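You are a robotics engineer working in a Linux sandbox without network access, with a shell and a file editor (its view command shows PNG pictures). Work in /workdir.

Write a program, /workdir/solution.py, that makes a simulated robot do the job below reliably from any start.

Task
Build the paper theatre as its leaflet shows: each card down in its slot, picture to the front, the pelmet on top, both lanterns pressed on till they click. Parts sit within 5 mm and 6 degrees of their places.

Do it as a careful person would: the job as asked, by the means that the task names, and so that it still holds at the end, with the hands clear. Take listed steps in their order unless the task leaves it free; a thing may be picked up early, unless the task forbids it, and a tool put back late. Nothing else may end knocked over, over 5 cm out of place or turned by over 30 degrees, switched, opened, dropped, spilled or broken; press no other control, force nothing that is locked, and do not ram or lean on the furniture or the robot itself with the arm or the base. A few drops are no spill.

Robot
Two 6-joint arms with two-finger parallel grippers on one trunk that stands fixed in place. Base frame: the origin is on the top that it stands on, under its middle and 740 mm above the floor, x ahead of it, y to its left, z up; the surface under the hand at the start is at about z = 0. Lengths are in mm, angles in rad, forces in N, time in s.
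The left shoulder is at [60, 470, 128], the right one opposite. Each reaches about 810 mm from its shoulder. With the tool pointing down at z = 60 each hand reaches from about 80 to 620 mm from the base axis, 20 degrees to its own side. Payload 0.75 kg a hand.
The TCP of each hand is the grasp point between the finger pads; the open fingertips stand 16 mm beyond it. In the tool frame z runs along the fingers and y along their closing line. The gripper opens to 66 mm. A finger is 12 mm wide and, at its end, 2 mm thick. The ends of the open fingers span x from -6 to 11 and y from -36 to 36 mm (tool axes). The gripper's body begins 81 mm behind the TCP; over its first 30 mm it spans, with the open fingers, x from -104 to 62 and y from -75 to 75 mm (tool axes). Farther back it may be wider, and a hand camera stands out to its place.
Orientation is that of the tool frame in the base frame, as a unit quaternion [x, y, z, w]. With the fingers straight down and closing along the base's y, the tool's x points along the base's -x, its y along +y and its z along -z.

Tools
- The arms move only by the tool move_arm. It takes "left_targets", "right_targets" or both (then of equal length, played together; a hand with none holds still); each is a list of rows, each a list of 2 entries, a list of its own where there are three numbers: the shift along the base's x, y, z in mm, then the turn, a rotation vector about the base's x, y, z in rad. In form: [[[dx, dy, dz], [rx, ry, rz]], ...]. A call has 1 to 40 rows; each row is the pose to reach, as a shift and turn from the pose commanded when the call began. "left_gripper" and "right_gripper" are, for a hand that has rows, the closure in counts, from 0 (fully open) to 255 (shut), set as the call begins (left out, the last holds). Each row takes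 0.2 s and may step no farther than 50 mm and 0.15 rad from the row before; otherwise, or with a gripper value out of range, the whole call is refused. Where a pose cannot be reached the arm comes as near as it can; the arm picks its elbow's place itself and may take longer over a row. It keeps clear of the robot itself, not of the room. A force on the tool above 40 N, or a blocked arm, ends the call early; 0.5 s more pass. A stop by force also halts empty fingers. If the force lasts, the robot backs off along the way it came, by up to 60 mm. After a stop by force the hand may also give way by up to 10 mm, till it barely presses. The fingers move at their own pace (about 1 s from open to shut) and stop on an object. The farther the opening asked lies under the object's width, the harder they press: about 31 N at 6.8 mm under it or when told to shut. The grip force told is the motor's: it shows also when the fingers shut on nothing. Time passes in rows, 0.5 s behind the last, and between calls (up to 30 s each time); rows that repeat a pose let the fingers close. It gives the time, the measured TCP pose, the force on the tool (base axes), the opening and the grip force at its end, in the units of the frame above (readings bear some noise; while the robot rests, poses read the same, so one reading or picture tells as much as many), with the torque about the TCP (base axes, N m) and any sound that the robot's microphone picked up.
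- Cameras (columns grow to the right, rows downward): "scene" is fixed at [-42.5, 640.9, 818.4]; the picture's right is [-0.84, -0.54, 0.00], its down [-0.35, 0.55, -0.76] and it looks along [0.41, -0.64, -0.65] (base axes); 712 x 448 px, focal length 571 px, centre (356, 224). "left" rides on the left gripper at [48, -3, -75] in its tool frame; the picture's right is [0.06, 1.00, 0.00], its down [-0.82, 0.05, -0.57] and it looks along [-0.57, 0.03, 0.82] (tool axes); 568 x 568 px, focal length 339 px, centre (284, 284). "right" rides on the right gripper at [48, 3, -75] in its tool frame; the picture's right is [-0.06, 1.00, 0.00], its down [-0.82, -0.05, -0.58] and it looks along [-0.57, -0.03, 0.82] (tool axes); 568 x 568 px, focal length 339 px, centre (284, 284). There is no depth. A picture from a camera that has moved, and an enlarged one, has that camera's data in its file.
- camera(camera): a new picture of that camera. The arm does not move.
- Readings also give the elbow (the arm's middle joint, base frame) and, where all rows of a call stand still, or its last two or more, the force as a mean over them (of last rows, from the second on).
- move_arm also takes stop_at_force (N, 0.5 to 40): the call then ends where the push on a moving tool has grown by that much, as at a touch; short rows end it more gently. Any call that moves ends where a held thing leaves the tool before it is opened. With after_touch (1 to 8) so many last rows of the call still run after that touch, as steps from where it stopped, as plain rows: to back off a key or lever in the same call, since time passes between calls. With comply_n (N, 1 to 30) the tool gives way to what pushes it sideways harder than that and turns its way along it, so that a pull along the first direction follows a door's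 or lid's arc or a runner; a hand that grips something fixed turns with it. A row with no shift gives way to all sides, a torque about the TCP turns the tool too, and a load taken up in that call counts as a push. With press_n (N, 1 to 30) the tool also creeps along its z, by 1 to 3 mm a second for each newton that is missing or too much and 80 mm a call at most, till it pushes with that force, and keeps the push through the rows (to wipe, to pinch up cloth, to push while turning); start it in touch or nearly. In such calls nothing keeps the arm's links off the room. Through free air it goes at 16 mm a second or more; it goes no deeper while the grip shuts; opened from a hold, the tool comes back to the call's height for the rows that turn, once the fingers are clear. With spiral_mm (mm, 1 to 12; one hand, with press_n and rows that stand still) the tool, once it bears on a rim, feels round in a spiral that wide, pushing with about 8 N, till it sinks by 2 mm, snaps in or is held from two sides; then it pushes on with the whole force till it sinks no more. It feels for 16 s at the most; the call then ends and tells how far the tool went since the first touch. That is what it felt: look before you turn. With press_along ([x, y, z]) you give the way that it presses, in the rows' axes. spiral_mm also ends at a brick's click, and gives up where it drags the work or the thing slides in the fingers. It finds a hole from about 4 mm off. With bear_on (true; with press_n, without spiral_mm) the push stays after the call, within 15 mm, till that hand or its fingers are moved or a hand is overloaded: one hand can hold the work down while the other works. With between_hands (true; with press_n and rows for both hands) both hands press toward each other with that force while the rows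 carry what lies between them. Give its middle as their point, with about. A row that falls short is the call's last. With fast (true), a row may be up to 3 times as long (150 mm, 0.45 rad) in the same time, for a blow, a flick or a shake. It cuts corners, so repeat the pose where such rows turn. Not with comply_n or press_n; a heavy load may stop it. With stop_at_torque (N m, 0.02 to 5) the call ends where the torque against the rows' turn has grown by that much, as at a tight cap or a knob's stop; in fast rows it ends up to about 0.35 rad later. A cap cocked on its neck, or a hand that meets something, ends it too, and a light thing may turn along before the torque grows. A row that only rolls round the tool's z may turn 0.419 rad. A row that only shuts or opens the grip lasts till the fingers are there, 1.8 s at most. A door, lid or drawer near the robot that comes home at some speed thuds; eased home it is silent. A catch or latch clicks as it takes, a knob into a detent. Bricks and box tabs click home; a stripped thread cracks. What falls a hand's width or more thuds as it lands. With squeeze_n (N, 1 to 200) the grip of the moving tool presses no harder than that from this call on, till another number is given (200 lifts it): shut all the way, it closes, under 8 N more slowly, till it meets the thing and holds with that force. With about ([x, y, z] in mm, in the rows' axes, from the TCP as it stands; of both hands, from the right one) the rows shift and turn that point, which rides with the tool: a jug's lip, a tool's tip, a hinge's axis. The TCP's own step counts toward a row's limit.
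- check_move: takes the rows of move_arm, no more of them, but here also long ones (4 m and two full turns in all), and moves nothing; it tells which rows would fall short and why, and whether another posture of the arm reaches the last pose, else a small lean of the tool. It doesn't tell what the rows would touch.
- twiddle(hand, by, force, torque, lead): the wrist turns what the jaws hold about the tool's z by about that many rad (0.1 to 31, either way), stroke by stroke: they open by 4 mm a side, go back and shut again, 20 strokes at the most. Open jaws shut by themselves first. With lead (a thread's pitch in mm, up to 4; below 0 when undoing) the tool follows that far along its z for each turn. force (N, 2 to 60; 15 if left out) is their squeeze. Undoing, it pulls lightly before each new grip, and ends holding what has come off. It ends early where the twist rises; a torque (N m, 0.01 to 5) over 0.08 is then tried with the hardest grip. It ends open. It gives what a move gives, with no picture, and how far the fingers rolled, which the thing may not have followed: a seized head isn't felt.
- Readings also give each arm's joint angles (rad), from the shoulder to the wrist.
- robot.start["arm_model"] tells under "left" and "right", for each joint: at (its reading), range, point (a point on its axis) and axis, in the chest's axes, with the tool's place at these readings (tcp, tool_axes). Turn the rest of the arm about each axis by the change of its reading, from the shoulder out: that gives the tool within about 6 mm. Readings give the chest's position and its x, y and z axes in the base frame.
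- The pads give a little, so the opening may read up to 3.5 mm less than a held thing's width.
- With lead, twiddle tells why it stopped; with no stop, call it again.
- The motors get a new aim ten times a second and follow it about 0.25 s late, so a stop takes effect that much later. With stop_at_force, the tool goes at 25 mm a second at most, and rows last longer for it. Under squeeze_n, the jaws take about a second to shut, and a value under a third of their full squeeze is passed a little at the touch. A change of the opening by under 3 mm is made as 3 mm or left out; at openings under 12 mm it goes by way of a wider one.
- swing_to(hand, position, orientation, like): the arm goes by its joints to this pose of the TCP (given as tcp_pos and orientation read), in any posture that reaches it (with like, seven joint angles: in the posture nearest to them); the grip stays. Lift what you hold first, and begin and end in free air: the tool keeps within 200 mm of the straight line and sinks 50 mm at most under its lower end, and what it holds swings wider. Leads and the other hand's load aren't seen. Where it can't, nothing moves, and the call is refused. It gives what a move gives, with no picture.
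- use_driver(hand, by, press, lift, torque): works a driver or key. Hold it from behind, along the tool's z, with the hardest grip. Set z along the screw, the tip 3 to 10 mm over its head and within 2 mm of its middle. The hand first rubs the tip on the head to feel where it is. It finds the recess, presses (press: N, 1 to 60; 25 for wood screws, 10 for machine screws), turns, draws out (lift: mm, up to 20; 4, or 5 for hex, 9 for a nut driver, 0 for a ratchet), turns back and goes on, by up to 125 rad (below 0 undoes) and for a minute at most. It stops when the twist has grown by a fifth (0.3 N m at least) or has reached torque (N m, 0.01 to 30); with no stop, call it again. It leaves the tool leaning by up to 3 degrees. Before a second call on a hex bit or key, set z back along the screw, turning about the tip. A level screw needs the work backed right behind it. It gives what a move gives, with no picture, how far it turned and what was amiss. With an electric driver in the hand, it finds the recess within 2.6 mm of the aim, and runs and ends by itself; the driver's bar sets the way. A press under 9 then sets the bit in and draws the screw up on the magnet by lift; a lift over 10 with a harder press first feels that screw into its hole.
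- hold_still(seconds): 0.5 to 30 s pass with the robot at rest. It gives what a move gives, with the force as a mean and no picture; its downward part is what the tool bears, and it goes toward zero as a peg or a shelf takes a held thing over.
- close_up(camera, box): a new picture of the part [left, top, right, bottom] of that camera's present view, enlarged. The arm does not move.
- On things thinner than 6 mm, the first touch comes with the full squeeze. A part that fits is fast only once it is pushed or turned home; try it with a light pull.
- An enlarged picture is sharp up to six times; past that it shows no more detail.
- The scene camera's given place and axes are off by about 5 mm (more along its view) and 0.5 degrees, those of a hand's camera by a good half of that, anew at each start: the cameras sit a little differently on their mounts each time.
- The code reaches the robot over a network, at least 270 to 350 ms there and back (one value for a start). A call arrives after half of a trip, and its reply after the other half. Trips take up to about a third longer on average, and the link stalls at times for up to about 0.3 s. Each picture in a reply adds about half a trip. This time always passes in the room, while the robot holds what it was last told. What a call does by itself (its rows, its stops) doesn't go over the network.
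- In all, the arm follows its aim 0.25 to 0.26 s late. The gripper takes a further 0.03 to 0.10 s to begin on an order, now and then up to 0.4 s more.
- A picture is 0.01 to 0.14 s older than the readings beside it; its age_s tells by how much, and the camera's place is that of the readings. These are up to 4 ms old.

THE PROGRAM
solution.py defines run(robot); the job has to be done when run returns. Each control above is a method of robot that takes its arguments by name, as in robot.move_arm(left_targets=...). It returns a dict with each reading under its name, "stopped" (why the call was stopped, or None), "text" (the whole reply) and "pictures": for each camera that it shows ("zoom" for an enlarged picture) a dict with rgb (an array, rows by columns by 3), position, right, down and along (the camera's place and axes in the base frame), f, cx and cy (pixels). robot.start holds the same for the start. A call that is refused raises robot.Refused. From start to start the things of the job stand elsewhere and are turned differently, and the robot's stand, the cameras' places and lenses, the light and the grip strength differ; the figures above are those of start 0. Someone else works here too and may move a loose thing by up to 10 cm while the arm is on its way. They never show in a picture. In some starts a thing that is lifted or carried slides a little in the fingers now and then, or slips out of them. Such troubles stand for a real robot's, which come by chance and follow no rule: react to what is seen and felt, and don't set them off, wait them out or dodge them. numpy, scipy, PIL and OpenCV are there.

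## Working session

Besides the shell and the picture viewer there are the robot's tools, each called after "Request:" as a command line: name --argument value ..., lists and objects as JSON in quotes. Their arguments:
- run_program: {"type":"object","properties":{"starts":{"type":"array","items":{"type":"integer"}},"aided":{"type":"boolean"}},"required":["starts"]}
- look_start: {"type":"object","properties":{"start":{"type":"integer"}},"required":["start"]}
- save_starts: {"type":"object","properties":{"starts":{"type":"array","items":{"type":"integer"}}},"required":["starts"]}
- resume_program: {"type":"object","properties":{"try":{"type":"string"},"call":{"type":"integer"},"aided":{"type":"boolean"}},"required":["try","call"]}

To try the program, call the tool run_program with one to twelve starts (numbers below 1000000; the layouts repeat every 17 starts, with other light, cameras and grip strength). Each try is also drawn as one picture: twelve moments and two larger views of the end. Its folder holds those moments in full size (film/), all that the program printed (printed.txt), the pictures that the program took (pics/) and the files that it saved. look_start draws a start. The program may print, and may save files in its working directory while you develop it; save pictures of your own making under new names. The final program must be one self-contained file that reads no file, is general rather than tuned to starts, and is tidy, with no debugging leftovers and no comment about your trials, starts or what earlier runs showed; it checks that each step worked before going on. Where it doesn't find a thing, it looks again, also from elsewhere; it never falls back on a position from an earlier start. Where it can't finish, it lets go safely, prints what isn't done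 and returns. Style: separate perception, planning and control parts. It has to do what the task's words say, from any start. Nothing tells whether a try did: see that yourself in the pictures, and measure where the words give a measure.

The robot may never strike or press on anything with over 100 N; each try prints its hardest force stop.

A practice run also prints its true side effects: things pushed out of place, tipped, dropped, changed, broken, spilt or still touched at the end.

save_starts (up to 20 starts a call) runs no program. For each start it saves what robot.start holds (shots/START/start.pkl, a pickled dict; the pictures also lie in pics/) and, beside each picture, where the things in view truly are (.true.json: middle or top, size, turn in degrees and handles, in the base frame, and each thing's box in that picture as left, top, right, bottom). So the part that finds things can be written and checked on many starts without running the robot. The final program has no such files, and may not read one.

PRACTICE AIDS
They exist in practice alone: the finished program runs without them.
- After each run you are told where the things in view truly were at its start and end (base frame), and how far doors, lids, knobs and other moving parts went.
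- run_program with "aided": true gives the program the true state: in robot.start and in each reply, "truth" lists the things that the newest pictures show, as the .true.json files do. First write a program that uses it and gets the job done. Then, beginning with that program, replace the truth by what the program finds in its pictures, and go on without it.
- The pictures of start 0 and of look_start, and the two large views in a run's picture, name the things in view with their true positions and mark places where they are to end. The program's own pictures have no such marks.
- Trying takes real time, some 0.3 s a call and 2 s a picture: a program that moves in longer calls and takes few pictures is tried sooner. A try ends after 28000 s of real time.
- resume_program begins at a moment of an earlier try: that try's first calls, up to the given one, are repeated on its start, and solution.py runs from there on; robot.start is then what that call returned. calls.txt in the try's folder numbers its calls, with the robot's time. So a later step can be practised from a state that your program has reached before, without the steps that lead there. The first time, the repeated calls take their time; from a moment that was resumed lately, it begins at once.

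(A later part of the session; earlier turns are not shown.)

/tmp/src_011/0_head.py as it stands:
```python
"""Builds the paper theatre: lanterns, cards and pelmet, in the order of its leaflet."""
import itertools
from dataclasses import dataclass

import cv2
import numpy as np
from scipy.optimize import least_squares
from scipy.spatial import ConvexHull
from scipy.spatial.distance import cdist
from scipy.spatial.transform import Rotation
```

View /workdir/view/a.png

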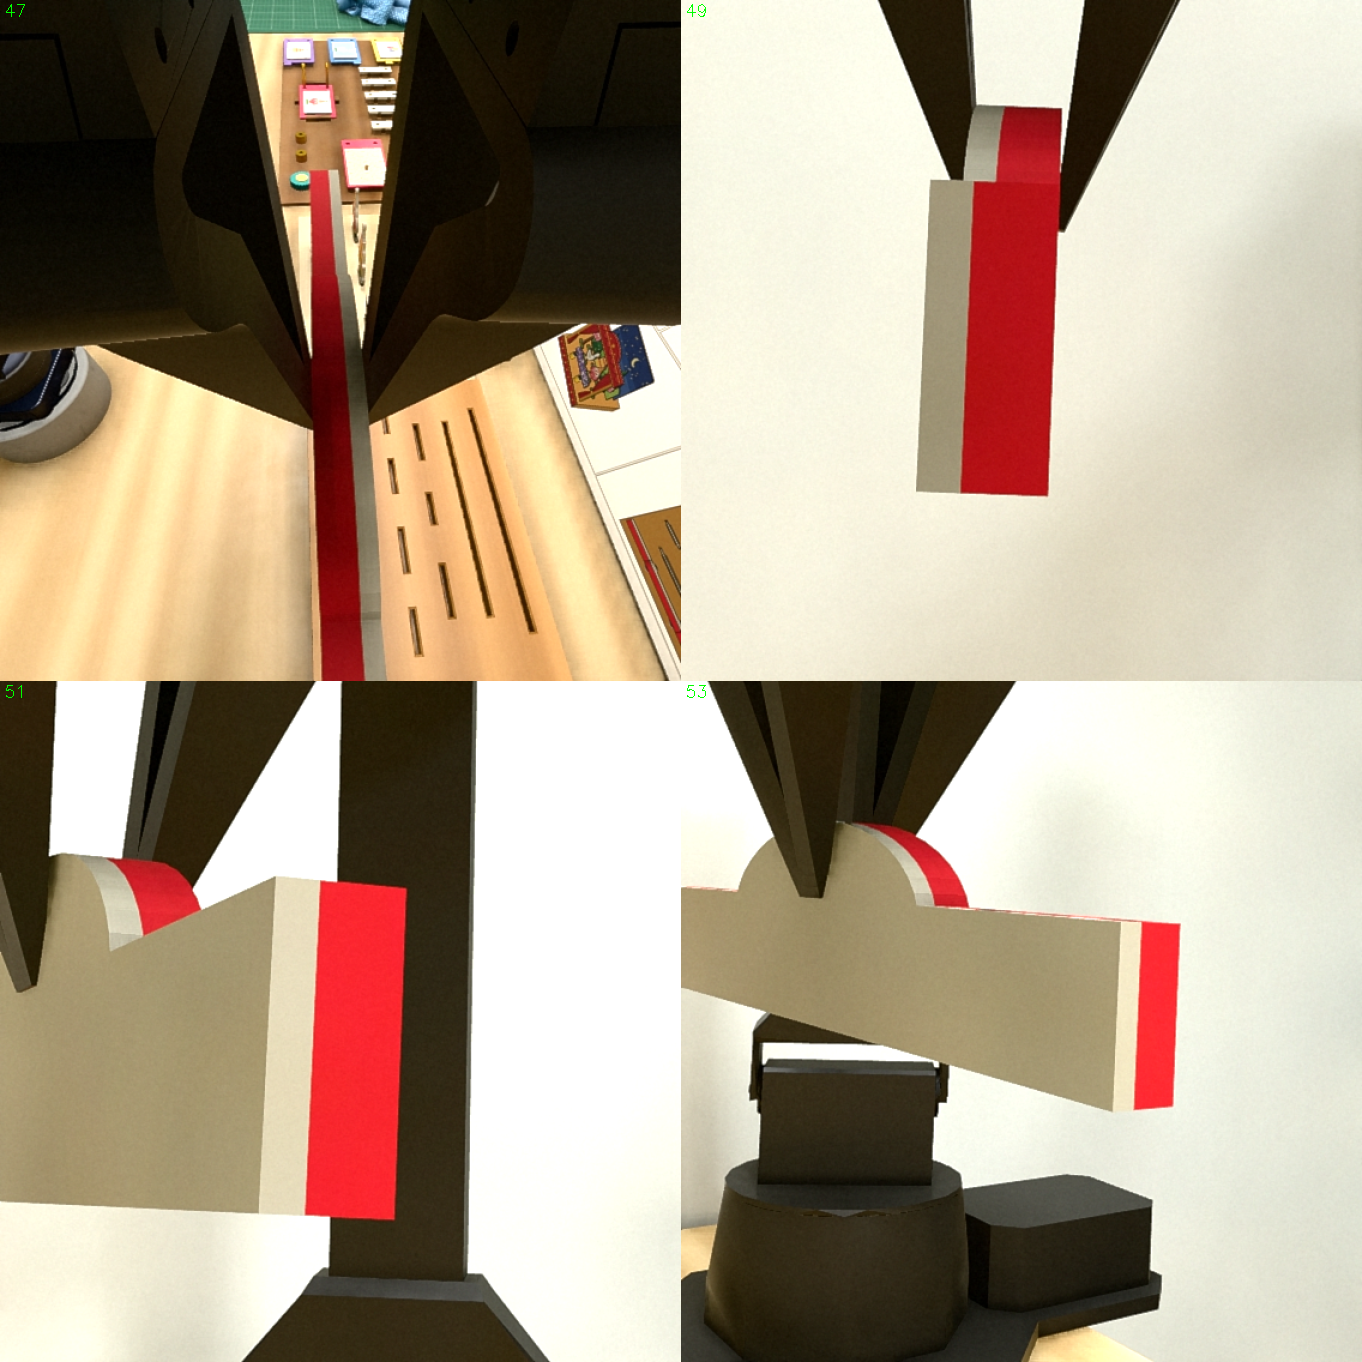

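```bash
cd /workdir && ls && wc -l src/*.py
```

```text
dev
pics
runs
shots
solution.py
src
start0
view
   11 src/0_head.py
   56 src/a_geometry.py
   41 src/b_chain.py
   74 src/c_solid.py
  152 src/d_kit.py
  159 src/e_vision.py
  213 src/f_percept.py
  242 src/g_plan.py
  172 src/h_control.py
  119 src/i_crew.py
  162 src/j_job.py
 1401 total
```

```bash
cd /workdir && cat src/0_head.py src/a_geometry.py src/b_chain.py src/c_solid.py
```

```text
"""Builds the paper theatre: lanterns, cards and pelmet, in the order of its leaflet."""
import functools
import itertools
from dataclasses import dataclass

import cv2
import numpy as np
from scipy.optimize import least_squares
from scipy.spatial import ConvexHull
from scipy.spatial.distance import cdist
from scipy.spatial.transform import Rotation
# ======================================================================================================
# Geometry: poses are 4 x 4 matrices, lengths in mm, angles in rad
# ======================================================================================================

X, Y, Z = np.eye(3)


def turn(rotvec):
    return cv2.Rodrigues(np.asarray(rotvec, float))[0]


def rotvec_of(rotation):
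    return Rotation.from_matrix(rotation).as_rotvec()


def pose(position=(0, 0, 0), rotation=np.eye(3)):
    matrix = np.eye(4)
    matrix[:3, :3], matrix[:3, 3] = rotation, position
    return matrix


def twist(six):
    """The pose given by a shift and a rotation vector."""
    return pose(six[:3], turn(six[3:]))


def inverse(matrix):
    return pose(-matrix[:3, :3].T @ matrix[:3, 3], matrix[:3, :3].T)


def apply(matrix, points):
    return np.asarray(points, float) @ matrix[:3, :3].T + matrix[:3, 3]


def nudged(matrix, six):
    """The pose shifted along, and turned about, the outer frame's axes."""
    return pose(matrix[:3, 3] + six[:3], turn(six[3:]) @ matrix[:3, :3])


def shifted(matrix, shift):
    return pose(matrix[:3, 3] + shift, matrix[:3, :3])


def gap(start, end):
    """The nudge that leads from one pose to another."""
    return np.r_[end[:3, 3] - start[:3, 3], rotvec_of(end[:3, :3] @ start[:3, :3].T)]


def unit(vectors):
    vectors = np.asarray(vectors, float)
    return vectors / np.maximum(np.linalg.norm(vectors, axis=-1, keepdims=True), 1e-9)


def spread(shift, angle_deg):
    """Six standard deviations: of a shift in mm and of a turn in degrees."""
    return np.r_[np.broadcast_to(shift, 3), np.radians(np.broadcast_to(angle_deg, 3))].astype(float)
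class Chain:
    """The kinematics of one arm, as its motors read it."""

    def __init__(self, model, chest):
        moving = [i for i, axis in enumerate(model['axis']) if np.any(axis)]
        self.moving = moving
        self.rest = np.array(model['at'])[moving]
        self.limits = np.array(model['range'])[moving]
        self.points = apply(chest, np.array(model['point'])[moving])
        self.axes = unit(np.array(model['axis'])[moving]) @ chest[:3, :3].T
        self.home = chest @ pose(model['tcp'], Rotation.from_matrix(np.array(model['tool_axes']).T).as_matrix())

    def walk(self, joints):
        """The tool's pose, and each joint's place and axis."""
        carry, points, axes = np.eye(4), [], []
        for point, axis, angle in zip(self.points, self.axes, joints - self.rest):
            points.append(apply(carry, point))
            axes.append(carry[:3, :3] @ axis)
            rotation = turn(axis * angle)
            carry = carry @ pose(point - rotation @ point, rotation)
        return carry @ self.home, np.array(points), np.array(axes)

    def forward(self, joints):
        return self.walk(joints)[0]

    def jacobian(self, joints):
        tool, points, axes = self.walk(joints)
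        return tool, np.c_[np.cross(axes, tool[:3, 3] - points), axes].T

    def solve(self, target, seed):
        """The joint angles near the seed that reach the target, or None."""
        joints, scale = np.array(seed, float), np.r_[1, 1, 1, 200, 200, 200]
        for _ in range(40):
            tool, jacobian = self.jacobian(joints)
            error, jacobian = gap(tool, target) * scale, jacobian * scale[:, None]
            if np.abs(error).max() < 0.01:
                return joints
            step = np.linalg.solve(jacobian.T @ jacobian + np.eye(6), jacobian.T @ error)
            step *= min(1.0, 0.3 / np.abs(step).max())
            joints = np.clip(joints + step, self.limits[:, 0], self.limits[:, 1])
        return None
@dataclass
class Solid:
    """A convex body."""
    planes: np.ndarray
    corners: np.ndarray

    @staticmethod
    def round(points):
        hull = ConvexHull(np.asarray(points, float))
        return Solid(np.unique(hull.equations.round(3), axis=0), hull.points[hull.vertices])

    def moved(self, matrix):
        return Solid(self.planes @ inverse(matrix), apply(matrix, self.corners))

    def skin(self, step):
        """Points along the body's edges and across its faces."""
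        pairs = {tuple(sorted(pair)) for face in ConvexHull(self.corners).simplices
                 for pair in itertools.combinations(face, 2)}
        points = np.r_[self.corners, Edges.of([self.corners[list(pair)] for pair in pairs], step).points]
        return points[np.unique((points / step).round(), axis=0, return_index=True)[1]]

    def distance(self, points, limit):
        """How far the nearest of the points is, up to the limit."""
        near = points[((points > self.corners.min(0) - limit) & (points < self.corners.max(0) + limit)).all(1)]
        return (near @ self.planes[:, :3].T + self.planes[:, 3]).max(1).min(initial=limit)

    def hides(self, eye, points, margin):
        """Whether the body, grown by the margin, stands between the eye and each point."""
        room = margin - self.planes[:, :3] @ eye - self.planes[:, 3]
        rate = (points - eye) @ self.planes[:, :3].T
        crossing = room / np.where(np.abs(rate) < 1e-9, 1e-9, rate)
        enters = np.where(rate < 0, crossing, 0).max(1)
        leaves = np.where(rate >= 0, crossing, 1).min(1)
        return np.maximum(enters, 0) < np.minimum(leaves, 1)


def box(x, y, z):
    return np.array(list(itertools.product(x, y, z)), float)


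@dataclass
class Edges:
    """Points on edges, with the edges' directions. Seen from outside, the darker side lies to the left."""
    points: np.ndarray
    along: np.ndarray
    floor: np.ndarray

    @staticmethod
    def of(lines, step, floor=0.0):
        """Samples polylines. The floor is the share of the bright side's tone under which all counts as dark."""
        points, along = [], []
        for line in lines:
            line = np.asarray(line, float)
            for start, end in zip(line, line[1:]):
                count = max(1, round(np.linalg.norm(end - start) / step))
                points += [start + (end - start) * (i + 0.5) / count for i in range(count)]
                along += [unit(end - start)] * count
        return Edges(np.array(points), np.array(along), np.full(len(points), floor))

    def __add__(self, other):
        return Edges(np.r_[self.points, other.points], np.r_[self.along, other.along], np.r_[self.floor, other.floor])

    def __getitem__(self, chosen):
        return Edges(self.points[chosen], self.along[chosen], self.floor[chosen])

    def __len__(self):
        return len(self.points)

    def seen_from(self, eye, solids, margin=1.5):
        hidden = [solid.hides(eye, self.points, margin) for solid in solids]
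        return ~np.any(hidden, axis=0) if hidden else np.ones(len(self), bool)

    def moved(self, matrix):
        return Edges(apply(matrix, self.points), self.along @ matrix[:3, :3].T, self.floor)
```

```bash
cd /workdir && cat src/d_kit.py src/e_vision.py
```

```text
# ======================================================================================================
# The kit and the hand. A card's frame lies at the middle of its shoulders, with its picture toward -x.
# Outlines are given as (right, up) on the picture; a board's frame lies at the middle of its top.
# ======================================================================================================

TAB_DEPTH = 12.0
STAGE_TOP, RACK_TOP = 22.0, 16.0


def on_face(line, x):
    return np.array([(x, -right, up) for right, up in line], float)


def closed(line):
    return line + line[:1]


def symmetric(right_half):
    return closed(right_half + [(-right, up) for right, up in right_half[::-1]])


def grass(half_width):
    return [(half_width, 0), (half_width, 3), (half_width - 4, 5.2)]


class Card:
    """A kind of card: its painted outlines, the length of its tab and where fingertips may take it."""

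    def __init__(self, name, paint, tab, grips, thickness=3.0):
        self.name, self.tab, self.grips, self.thickness = name, tab, on_face(grips, 0), thickness
        self.opening = thickness + 11
        outline = np.vstack(paint)
        self.height = outline[:, 1].max()
        self.edges = Edges.of([on_face(line, -self.thickness / 2) for line in paint], np.ptp(outline, axis=0).sum() / 70)
        faces = np.r_[on_face(outline, -self.thickness / 2), on_face(outline, self.thickness / 2)]
        self.solid = Solid.round(faces)
        self.skin = np.r_[self.solid.skin(8), box([0], [-tab / 2, 0, tab / 2], [-TAB_DEPTH])]
        tab_line = [(-tab / 2, 0), (-tab / 2, -TAB_DEPTH), (tab / 2, -TAB_DEPTH), (tab / 2, 0)]
        self.border = Edges.of([on_face(line, 0) for line in (paint[0], tab_line)], 0.5).points


FLOWER_BED = Card('flower bed', [symmetric([
    (56, 0), (56, 11), (53.6, 15.7), (48, 17.8), (42.7, 16), (39.5, 18.8), (36, 19.7), (32.5, 18.8), (29.4, 16.1),
    (24, 17.8), (18.6, 16.1), (15.5, 18.8), (12, 19.7), (8.5, 18.8), (5.4, 16.1), (1.5, 17.6)])],
    90, [(0, 7), (-24, 7), (24, 7)])
GOOSE = Card('goose', [
    [(-5, 5.8), (-12, 5.2), (-16, 3), (-16, 0)] + grass(16) + [(3, 5.9), (2.9, 11.6), (5, 12.4), (9.7, 15.6), (12.1, 21),
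     (12.6, 27), (11.6, 34), (11.3, 41), (11.9, 45), (18.4, 46.4), (13.2, 48.9), (11.7, 51.4), (8.8, 52.4), (5.3, 50.7),
     (3.2, 47), (3.4, 38), (3, 30.6), (1.4, 27.8), (-4, 26.6), (-12, 26.3), (-18.6, 27.1), (-16.3, 20.4), (-12.2, 15.1),
     (-4.9, 11.6), (-5, 5.8)],
    closed([(-13, 23.6), (-9, 18.5), (-4, 16.3), (0, 16), (3.5, 18), (5, 21.3), (2, 23.5), (-4, 24.7)]),
    [(1.1, 11.3), (1.1, 5.9), (-3.1, 5.9), (-3.1, 11.3)]],
    24, [(7.5, 30)])
OWL = Card('owl', [symmetric(grass(16) + [
    (6.1, 5.7), (6.1, 9.4), (10, 12.5), (12.6, 17.2), (14.5, 15.9), (17.5, 16), (19.2, 19.5), (18.7, 24), (16.3, 29),
    (12.8, 31.2), (10.8, 35.2), (6.8, 39.2), (1.1, 53.3), (2.4, 55.5), (1.2, 57.7)])],
    26, [(0, 32)])
CAKE = Card('cake', [symmetric([
    (13, 0), (13, 3), (3, 3), (3, 11.8), (20, 11.8), (20, 15), (17, 15), (17, 29.7), (12, 29.7), (12, 42.7),
    (7.5, 42.7), (7.5, 52.7), (1.3, 52.7), (1.3, 62), (2, 65.5), (0.7, 68.5)])],
    20, [(0, 38)])
HILLS = Card('hills', [closed([
    (-84, 0), (84, 0), (84, 38.7), (73, 42.2), (60, 44.8), (45, 45.8), (30, 44.7), (16, 41.5), (4, 37), (-6, 44),
    (-17, 49.3), (-30, 52.8), (-42, 53.7), (-56, 52.5), (-70, 48.2), (-84, 40)])],
    130, [(-40, 36), (42, 30), (-60, 34), (62, 28)])
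FIR = Card('fir tree', [symmetric(grass(16.2) + [
    (3, 6), (3, 15.3), (22.6, 16.8), (11.2, 34.2), (19.2, 35), (9.9, 51.5), (15.2, 52.2), (7.8, 67.8), (10.7, 68.3),
    (0.1, 99.8)])],
    28, [(0, 72)])
BLOSSOM = Card('blossom tree', [closed([(-4.7, 5.9), (-10.2, 5.2), (-14.2, 3), (-14.2, 0)] + grass(14.2) + [
    (4.7, 5.9), (3.2, 20), (3.1, 50.4), (9.3, 50), (14.3, 51.8), (17.8, 57), (17.8, 62.7), (14.7, 68.3), (14.2, 76),
    (15.8, 79.5), (16.2, 85.2), (13, 90.4), (7.4, 93.3), (2.4, 92.5), (-1.9, 89.9), (-7.6, 90), (-11.9, 88.8),
    (-15.9, 85.2), (-16.9, 79.5), (-15.2, 74), (-14.9, 67), (-17.8, 60.8), (-17.6, 55.2), (-14.4, 50.2), (-8.8, 48),
    (-3.1, 49), (-3.2, 20)])],
    22, [(0, 74), (0, 80)])
SKY = Card('night sky', [symmetric([(84, 0), (84, 111), (82, 116), (77, 118)])], 150, [(0, 98), (-45, 98), (45, 98)])
DRAPE = [(-11.2, 0), (11.2, 0), (9.5, 12), (7, 25), (3, 36), (2.4, 40), (2.7, 44), (5.5, 51), (13, 66), (20, 84),
         (24.5, 98), (26.6, 109), (26.8, 122), (-11.2, 122)]
LEFT_CURTAIN = Card('left curtain', [closed(DRAPE)], 18, [(5, 102)])
RIGHT_CURTAIN = Card('right curtain', [closed([(-right, up) for right, up in DRAPE[::-1]])], 18, [(-5, 102)])
PELMET = Card('pelmet', [symmetric([(100, 0), (100, 14), (43, 14), (38, 21), (25, 27), (10, 29.6)])], 200, [(0, 13)], 11.0)
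PELMET_SLOT = (-35, 0)

# The leaflet's cards in its order: the kind, its rack and its slot there, and its slot on the stage.
CARD_STEPS = [
    (FLOWER_BED, 0, (-85, 0), (-36, 0)),
    (GOOSE, 0, (-35, -70), (-12, 25)),
    (OWL, 0, (-35, 70), (-12, -25)),
    (CAKE, 0, (-35, 0), (12, 0)),
    (HILLS, 0, (20, 0), (36, 0)),
    (FIR, 1, (20, 0), (12, 50)),
    (FIR, 1, (85, -75), (12, -50)),
    (BLOSSOM, 1, (20, 70), (-12, 70)),
    (BLOSSOM, 1, (20, -70), (-12, -70)),
    (SKY, 0, (85, 0), (60, 0)),
    (LEFT_CURTAIN, 1, (85, 5), (-60, 83)),
    (RIGHT_CURTAIN, 1, (85, 75), (-60, -83)),
]
PEGS = [(-60, 34), (-60, -34)]


def slot_rim(card, x, y):
    half = card.tab / 2
    sides = [[(x + sign * 2.9, y - sign * half, 0), (x + sign * 2.9, y + sign * half, 0)] for sign in (1, -1)]
    ends = [[(x + sign * across, y + sign * (half + 1.8), 0) for across in (1.5, -1.5)] for sign in (1, -1)]
    return Edges.of(sides, 6, floor=0.55) + Edges.of(ends, 1.5, floor=0.55)


class Board:
    """The stage or a rack."""

    def __init__(self, name, depth, width, height):
        self.name, self.height = name, height
        x, y = depth / 2, width / 2
        self.rim = Edges.of([closed([(-x, -y, 0), (-x, y, 0), (x, y, 0), (x, -y, 0)])], 7)
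        self.solid = Solid.round(box([-x, x], [-y, y], [-height, 0]))


STAGE = Board('stage', 150, 206, STAGE_TOP)
SLOT_RIMS = functools.reduce(Edges.__add__, [slot_rim(card, *slot) for card, _, _, slot in CARD_STEPS])
RACK = Board('rack', 200, 210, RACK_TOP)

# The hand, in the tool's frame. A finger's y is counted from its place at the opening.
FINGERTIP = np.array([2.6, -0.6, 16])
FINGER_LINES = [[(13.4, 13.6, -12), (7.9, 2.5, 14.5)], [(6, 0.05, 16), (-1.5, 0.05, 15.8)],
                [(-2.83, 0.21, 14), (-22.4, 5.62, -40)]]
FINGER = Solid.round(np.r_[box([-2.3, 7.6], [0, 2], [16]), box([-23, 21], [5.6, 25], [-40]),
                           box([-28, 28], [7, 26], [-52]), box([-22, 22], [8, 26], [-74])])
HAND_BODY = [Solid.round(box(*sides)) for sides in (
    ([-26, 24], [-77, 77], [-100, -74]), ([-112, -35], [-30, 30], [-142, -97]), ([-40, 36], [-36, 36], [-230, -100]))]
HAND_CAMERA = Solid.round(box([20, 64], [-14, 14], [-94, -72]))
FINGER_SKIN = FINGER.skin(5)
BODY_SKIN = np.vstack([solid.skin(12) for solid in HAND_BODY + [HAND_CAMERA]])
MIRROR = np.diag([1.0, -1, 1, 1])


def finger_edges(opening):
    lines = [np.array(line) + Y * opening / 2 for line in FINGER_LINES]
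    return Edges.of(lines + [apply(MIRROR, line[::-1]) for line in lines], 2)


def finger_solids(tool, opening):
    return [FINGER.moved(tool @ side @ pose(Y * opening / 2)) for side in (np.eye(4), MIRROR)]


def hand_solids(tool, opening):
    return finger_solids(tool, opening) + [solid.moved(tool) for solid in HAND_BODY + [HAND_CAMERA]]


def hand_skin(opening):
    finger = FINGER_SKIN + Y * opening / 2
    return np.r_[finger, apply(MIRROR, finger), BODY_SKIN]
# ======================================================================================================
# Perception: fitting known outlines to pictures
# ======================================================================================================

BARE_CARD = np.array([1.0, 0.83, 0.6], np.float32)   # the colour of unpainted card; any paint is darker in a channel
DIRECTIONS = 16


class View:
    """A picture and the pose of the camera that took it."""

    def __init__(self, picture, camera):
        self.rgb = picture['rgb'].astype(np.float32)
        self.tone = (cv2.GaussianBlur(self.rgb, (0, 0), 0.7) / BARE_CARD).min(2)
        self.focal, self.centre = picture['f'], np.array([picture['cx'], picture['cy']])
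        self.size = np.array(self.tone.shape[::-1])
        self.camera = camera
        self.maps = {}

    def pixels(self, local):
        """Where points of the camera's frame appear."""
        return self.centre + self.focal * local[..., :2] / np.maximum(local[..., 2:], 1.0)

    def project(self, points):
        return self.pixels(apply(inverse(self.camera), points))

    def point_at(self, pixel, height):
        """The point at this height that a pixel shows."""
        ray = self.camera[:3, :3] @ np.r_[(pixel - self.centre) / self.focal, 1]
        return self.camera[:3, 3] + ray * (height - self.camera[2, 3]) / ray[2]

    def holds(self, pixels, border=4):
        return ((pixels > border) & (pixels < self.size - border)).all(-1)

    def trace(self, edges, relative):
        """The pixels of edges that have this pose in the camera's frame, and the normals toward their bright side."""
        pixels = self.pixels(apply(relative, edges.points))
        along = unit(self.pixels(apply(relative, edges.points + 0.1 * edges.along)) - pixels)
        return pixels, along[:, ::-1] * [-1, 1]

    def edge_maps(self, shrink):
        """For each direction, how much the shrunk picture brightens that way, smeared a little."""
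        if shrink not in self.maps:
            tone = cv2.resize(self.tone, None, fx=1 / shrink, fy=1 / shrink, interpolation=cv2.INTER_AREA)
            down, right = np.gradient(tone) / (cv2.dilate(tone, np.ones((5, 5))) + 25)
            self.maps[shrink] = []
            for angle in np.arange(DIRECTIONS) * 2 * np.pi / DIRECTIONS:
                cos, sin = np.cos(angle), np.sin(angle)
                rise = (right * cos + down * sin - 0.7 * np.abs(down * cos - right * sin) - 0.01) / 0.06
                self.maps[shrink].append(cv2.GaussianBlur(np.clip(rise, 0, 1).astype(np.float32), (0, 0), 1.0))
        return self.maps[shrink]

    def search(self, outlines, reach, shrink=1):
        """Slides each traced outline over the picture. Gives for each its best score and shift."""
        reach = int(np.ceil(reach / shrink))
        side = 2 * reach + 1
        maps = [np.pad(edge_map, side) for edge_map in self.edge_maps(shrink)]
        found = []
        for pixels, normals in outlines:
            inside = self.holds(pixels, (1 - reach) * shrink)
            corners = np.floor(pixels[inside] / shrink).astype(int) + side - reach
            turns = np.round(np.arctan2(*normals[inside].T[::-1]) * DIRECTIONS / (2 * np.pi)).astype(int)
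            scores = np.zeros((side, side), np.float32)
            for (column, row), direction in zip(corners, turns % DIRECTIONS):
                scores += maps[direction][row:row + side, column:column + side]
            row, column = np.unravel_index(scores.argmax(), scores.shape)
            found.append((scores[row, column] / max(len(pixels), 1), (np.array([column, row]) - reach) * shrink))
        return found

    def contrast(self, pixels, normal, offsets):
        """How sharply the colour changes, in whatever way, at these offsets along a normal from each pixel."""
        colour = np.log(cv2.GaussianBlur(self.rgb, (0, 0), 0.6) + 12)
        sideways = normal[::-1] * [1, -1]
        probes = pixels[:, None] + offsets[:, None] * normal - 0.5
        change = sum(sign * cv2.remap(colour, (probes + 0.7 * sign * normal + k * sideways).astype(np.float32), None,
                                      cv2.INTER_CUBIC, borderMode=cv2.BORDER_REPLICATE)
                     for k in (-1.5, 0, 1.5) for sign in (1, -1)) / 3
        strength = np.linalg.norm(change, axis=2) + 2 * change.std(axis=2)
        return strength / (strength.max(1, keepdims=True) + 0.1)

    def snap(self, pixels, normals, floor, radius):
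        """How far along each normal the picture's own edge lies, and whether there is one."""
        offsets = np.arange(-2 * radius - 2, 2 * radius + 2.01, 0.25)
        probes = pixels[:, None] + offsets[:, None] * normals[:, None] - 0.5
        sideways = (normals[:, ::-1] * [1, -1])[:, None]
        profile = sum(cv2.remap(self.tone, (probes + k * sideways).astype(np.float32), None, cv2.INTER_CUBIC,
                                borderMode=cv2.BORDER_REPLICATE) for k in (-1, 0, 1)) / 3
        bright = profile.max(1, keepdims=True)
        profile = np.maximum(profile, floor[:, None] * bright) / (bright + 15)
        rise, offsets = np.maximum(profile[:, 8:] - profile[:, :-8], 0), offsets[4:-4]
        peak = (rise * np.exp(-0.5 * (offsets / radius) ** 2)).argmax(1)
        weight = rise ** 2 * (np.abs(offsets - offsets[peak][:, None]) <= 1.6) + 1e-12
        return (weight * offsets).sum(1) / weight.sum(1), rise[np.arange(len(peak)), peak] > 0.07


@dataclass
class Sight:
    """Edges in a view. `place` maps the unknowns to the edges' pose in the camera's frame."""
    view: View
    edges: Edges
    place: object

    def trace(self, unknowns):
        return self.view.trace(self.edges, self.place(unknowns))

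    def pixels(self, unknowns):
        return self.view.pixels(apply(self.place(unknowns), self.edges.points))


@dataclass
class Fit:
    unknowns: np.ndarray
    doubt: np.ndarray    # the covariance of the unknowns
    shares: list         # for each sight, the share of its points that lie on an edge of the picture


def descend(misses, unknowns, spreads, noise):
    """A few robust Gauss-Newton steps, with a prior about zero."""
    for _ in range(4):
        miss = misses(unknowns)
        slopes = np.array([misses(unknowns + step) - miss for step in np.diag(spreads * 1e-3)]).T * 1e3
        weight = 1 / (noise ** 2 + miss ** 2)
        doubt = np.linalg.inv(slopes.T @ (weight[:, None] * slopes) + np.eye(len(spreads)))
        unknowns = unknowns - spreads * (doubt @ (slopes.T @ (weight * miss) + unknowns / spreads))
    return unknowns, doubt * np.outer(spreads, spreads)


def refine(sights, spreads, unknowns=None, radius=4.0):
    """Draws the edges onto those of the pictures, from about this many pixels away."""
    spreads = np.asarray(spreads, float)
    unknowns = np.zeros(len(spreads)) if unknowns is None else unknowns
    for radius in np.r_[np.geomspace(radius, 1.5, 5), 1.5]:
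        targets = []
        for sight in sights:
            pixels, normals = sight.trace(unknowns)
            offsets, strong = sight.view.snap(pixels, normals, sight.edges.floor, radius)
            targets.append((pixels + offsets[:, None] * normals, normals, strong & sight.view.holds(pixels)))

        def misses(values):
            return [((sight.pixels(values) - pixels) * normals).sum(1)[used]
                    for sight, (pixels, normals, used) in zip(sights, targets)]

        unknowns, doubt = descend(lambda values: np.concatenate(misses(values)), unknowns, spreads, radius / 2.5)
    shares = [(np.abs(miss) < 1.5).sum() / max(sight.view.holds(sight.pixels(unknowns)).sum(), 1)
              for sight, miss in zip(sights, misses(unknowns))]
    return Fit(unknowns, doubt, shares)


def locate(sight, spreads, guesses, reach, shrink=1, tries=1):
    """Searches round each guess of the unknowns, within this many pixels, and refines the most promising."""
    spreads, fits = np.asarray(spreads, float), []
    found = sight.view.search([sight.trace(guess) for guess in guesses], reach, shrink)
    for index in np.argsort([-score for score, _ in found])[:tries]:
        guess = np.asarray(guesses[index], float)
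        targets = sight.pixels(guess) + found[index][1]
        step, _ = descend(lambda values: (sight.pixels(guess + values) - targets).ravel(),
                          np.zeros(len(spreads)), spreads, 2.0 * reach)
        fits.append(refine([sight], spreads, guess + step, 2.5 * shrink + 1.5))
    return max(fits, key=lambda fit: fit.shares[0] * sight.view.holds(sight.pixels(fit.unknowns)).sum())
```

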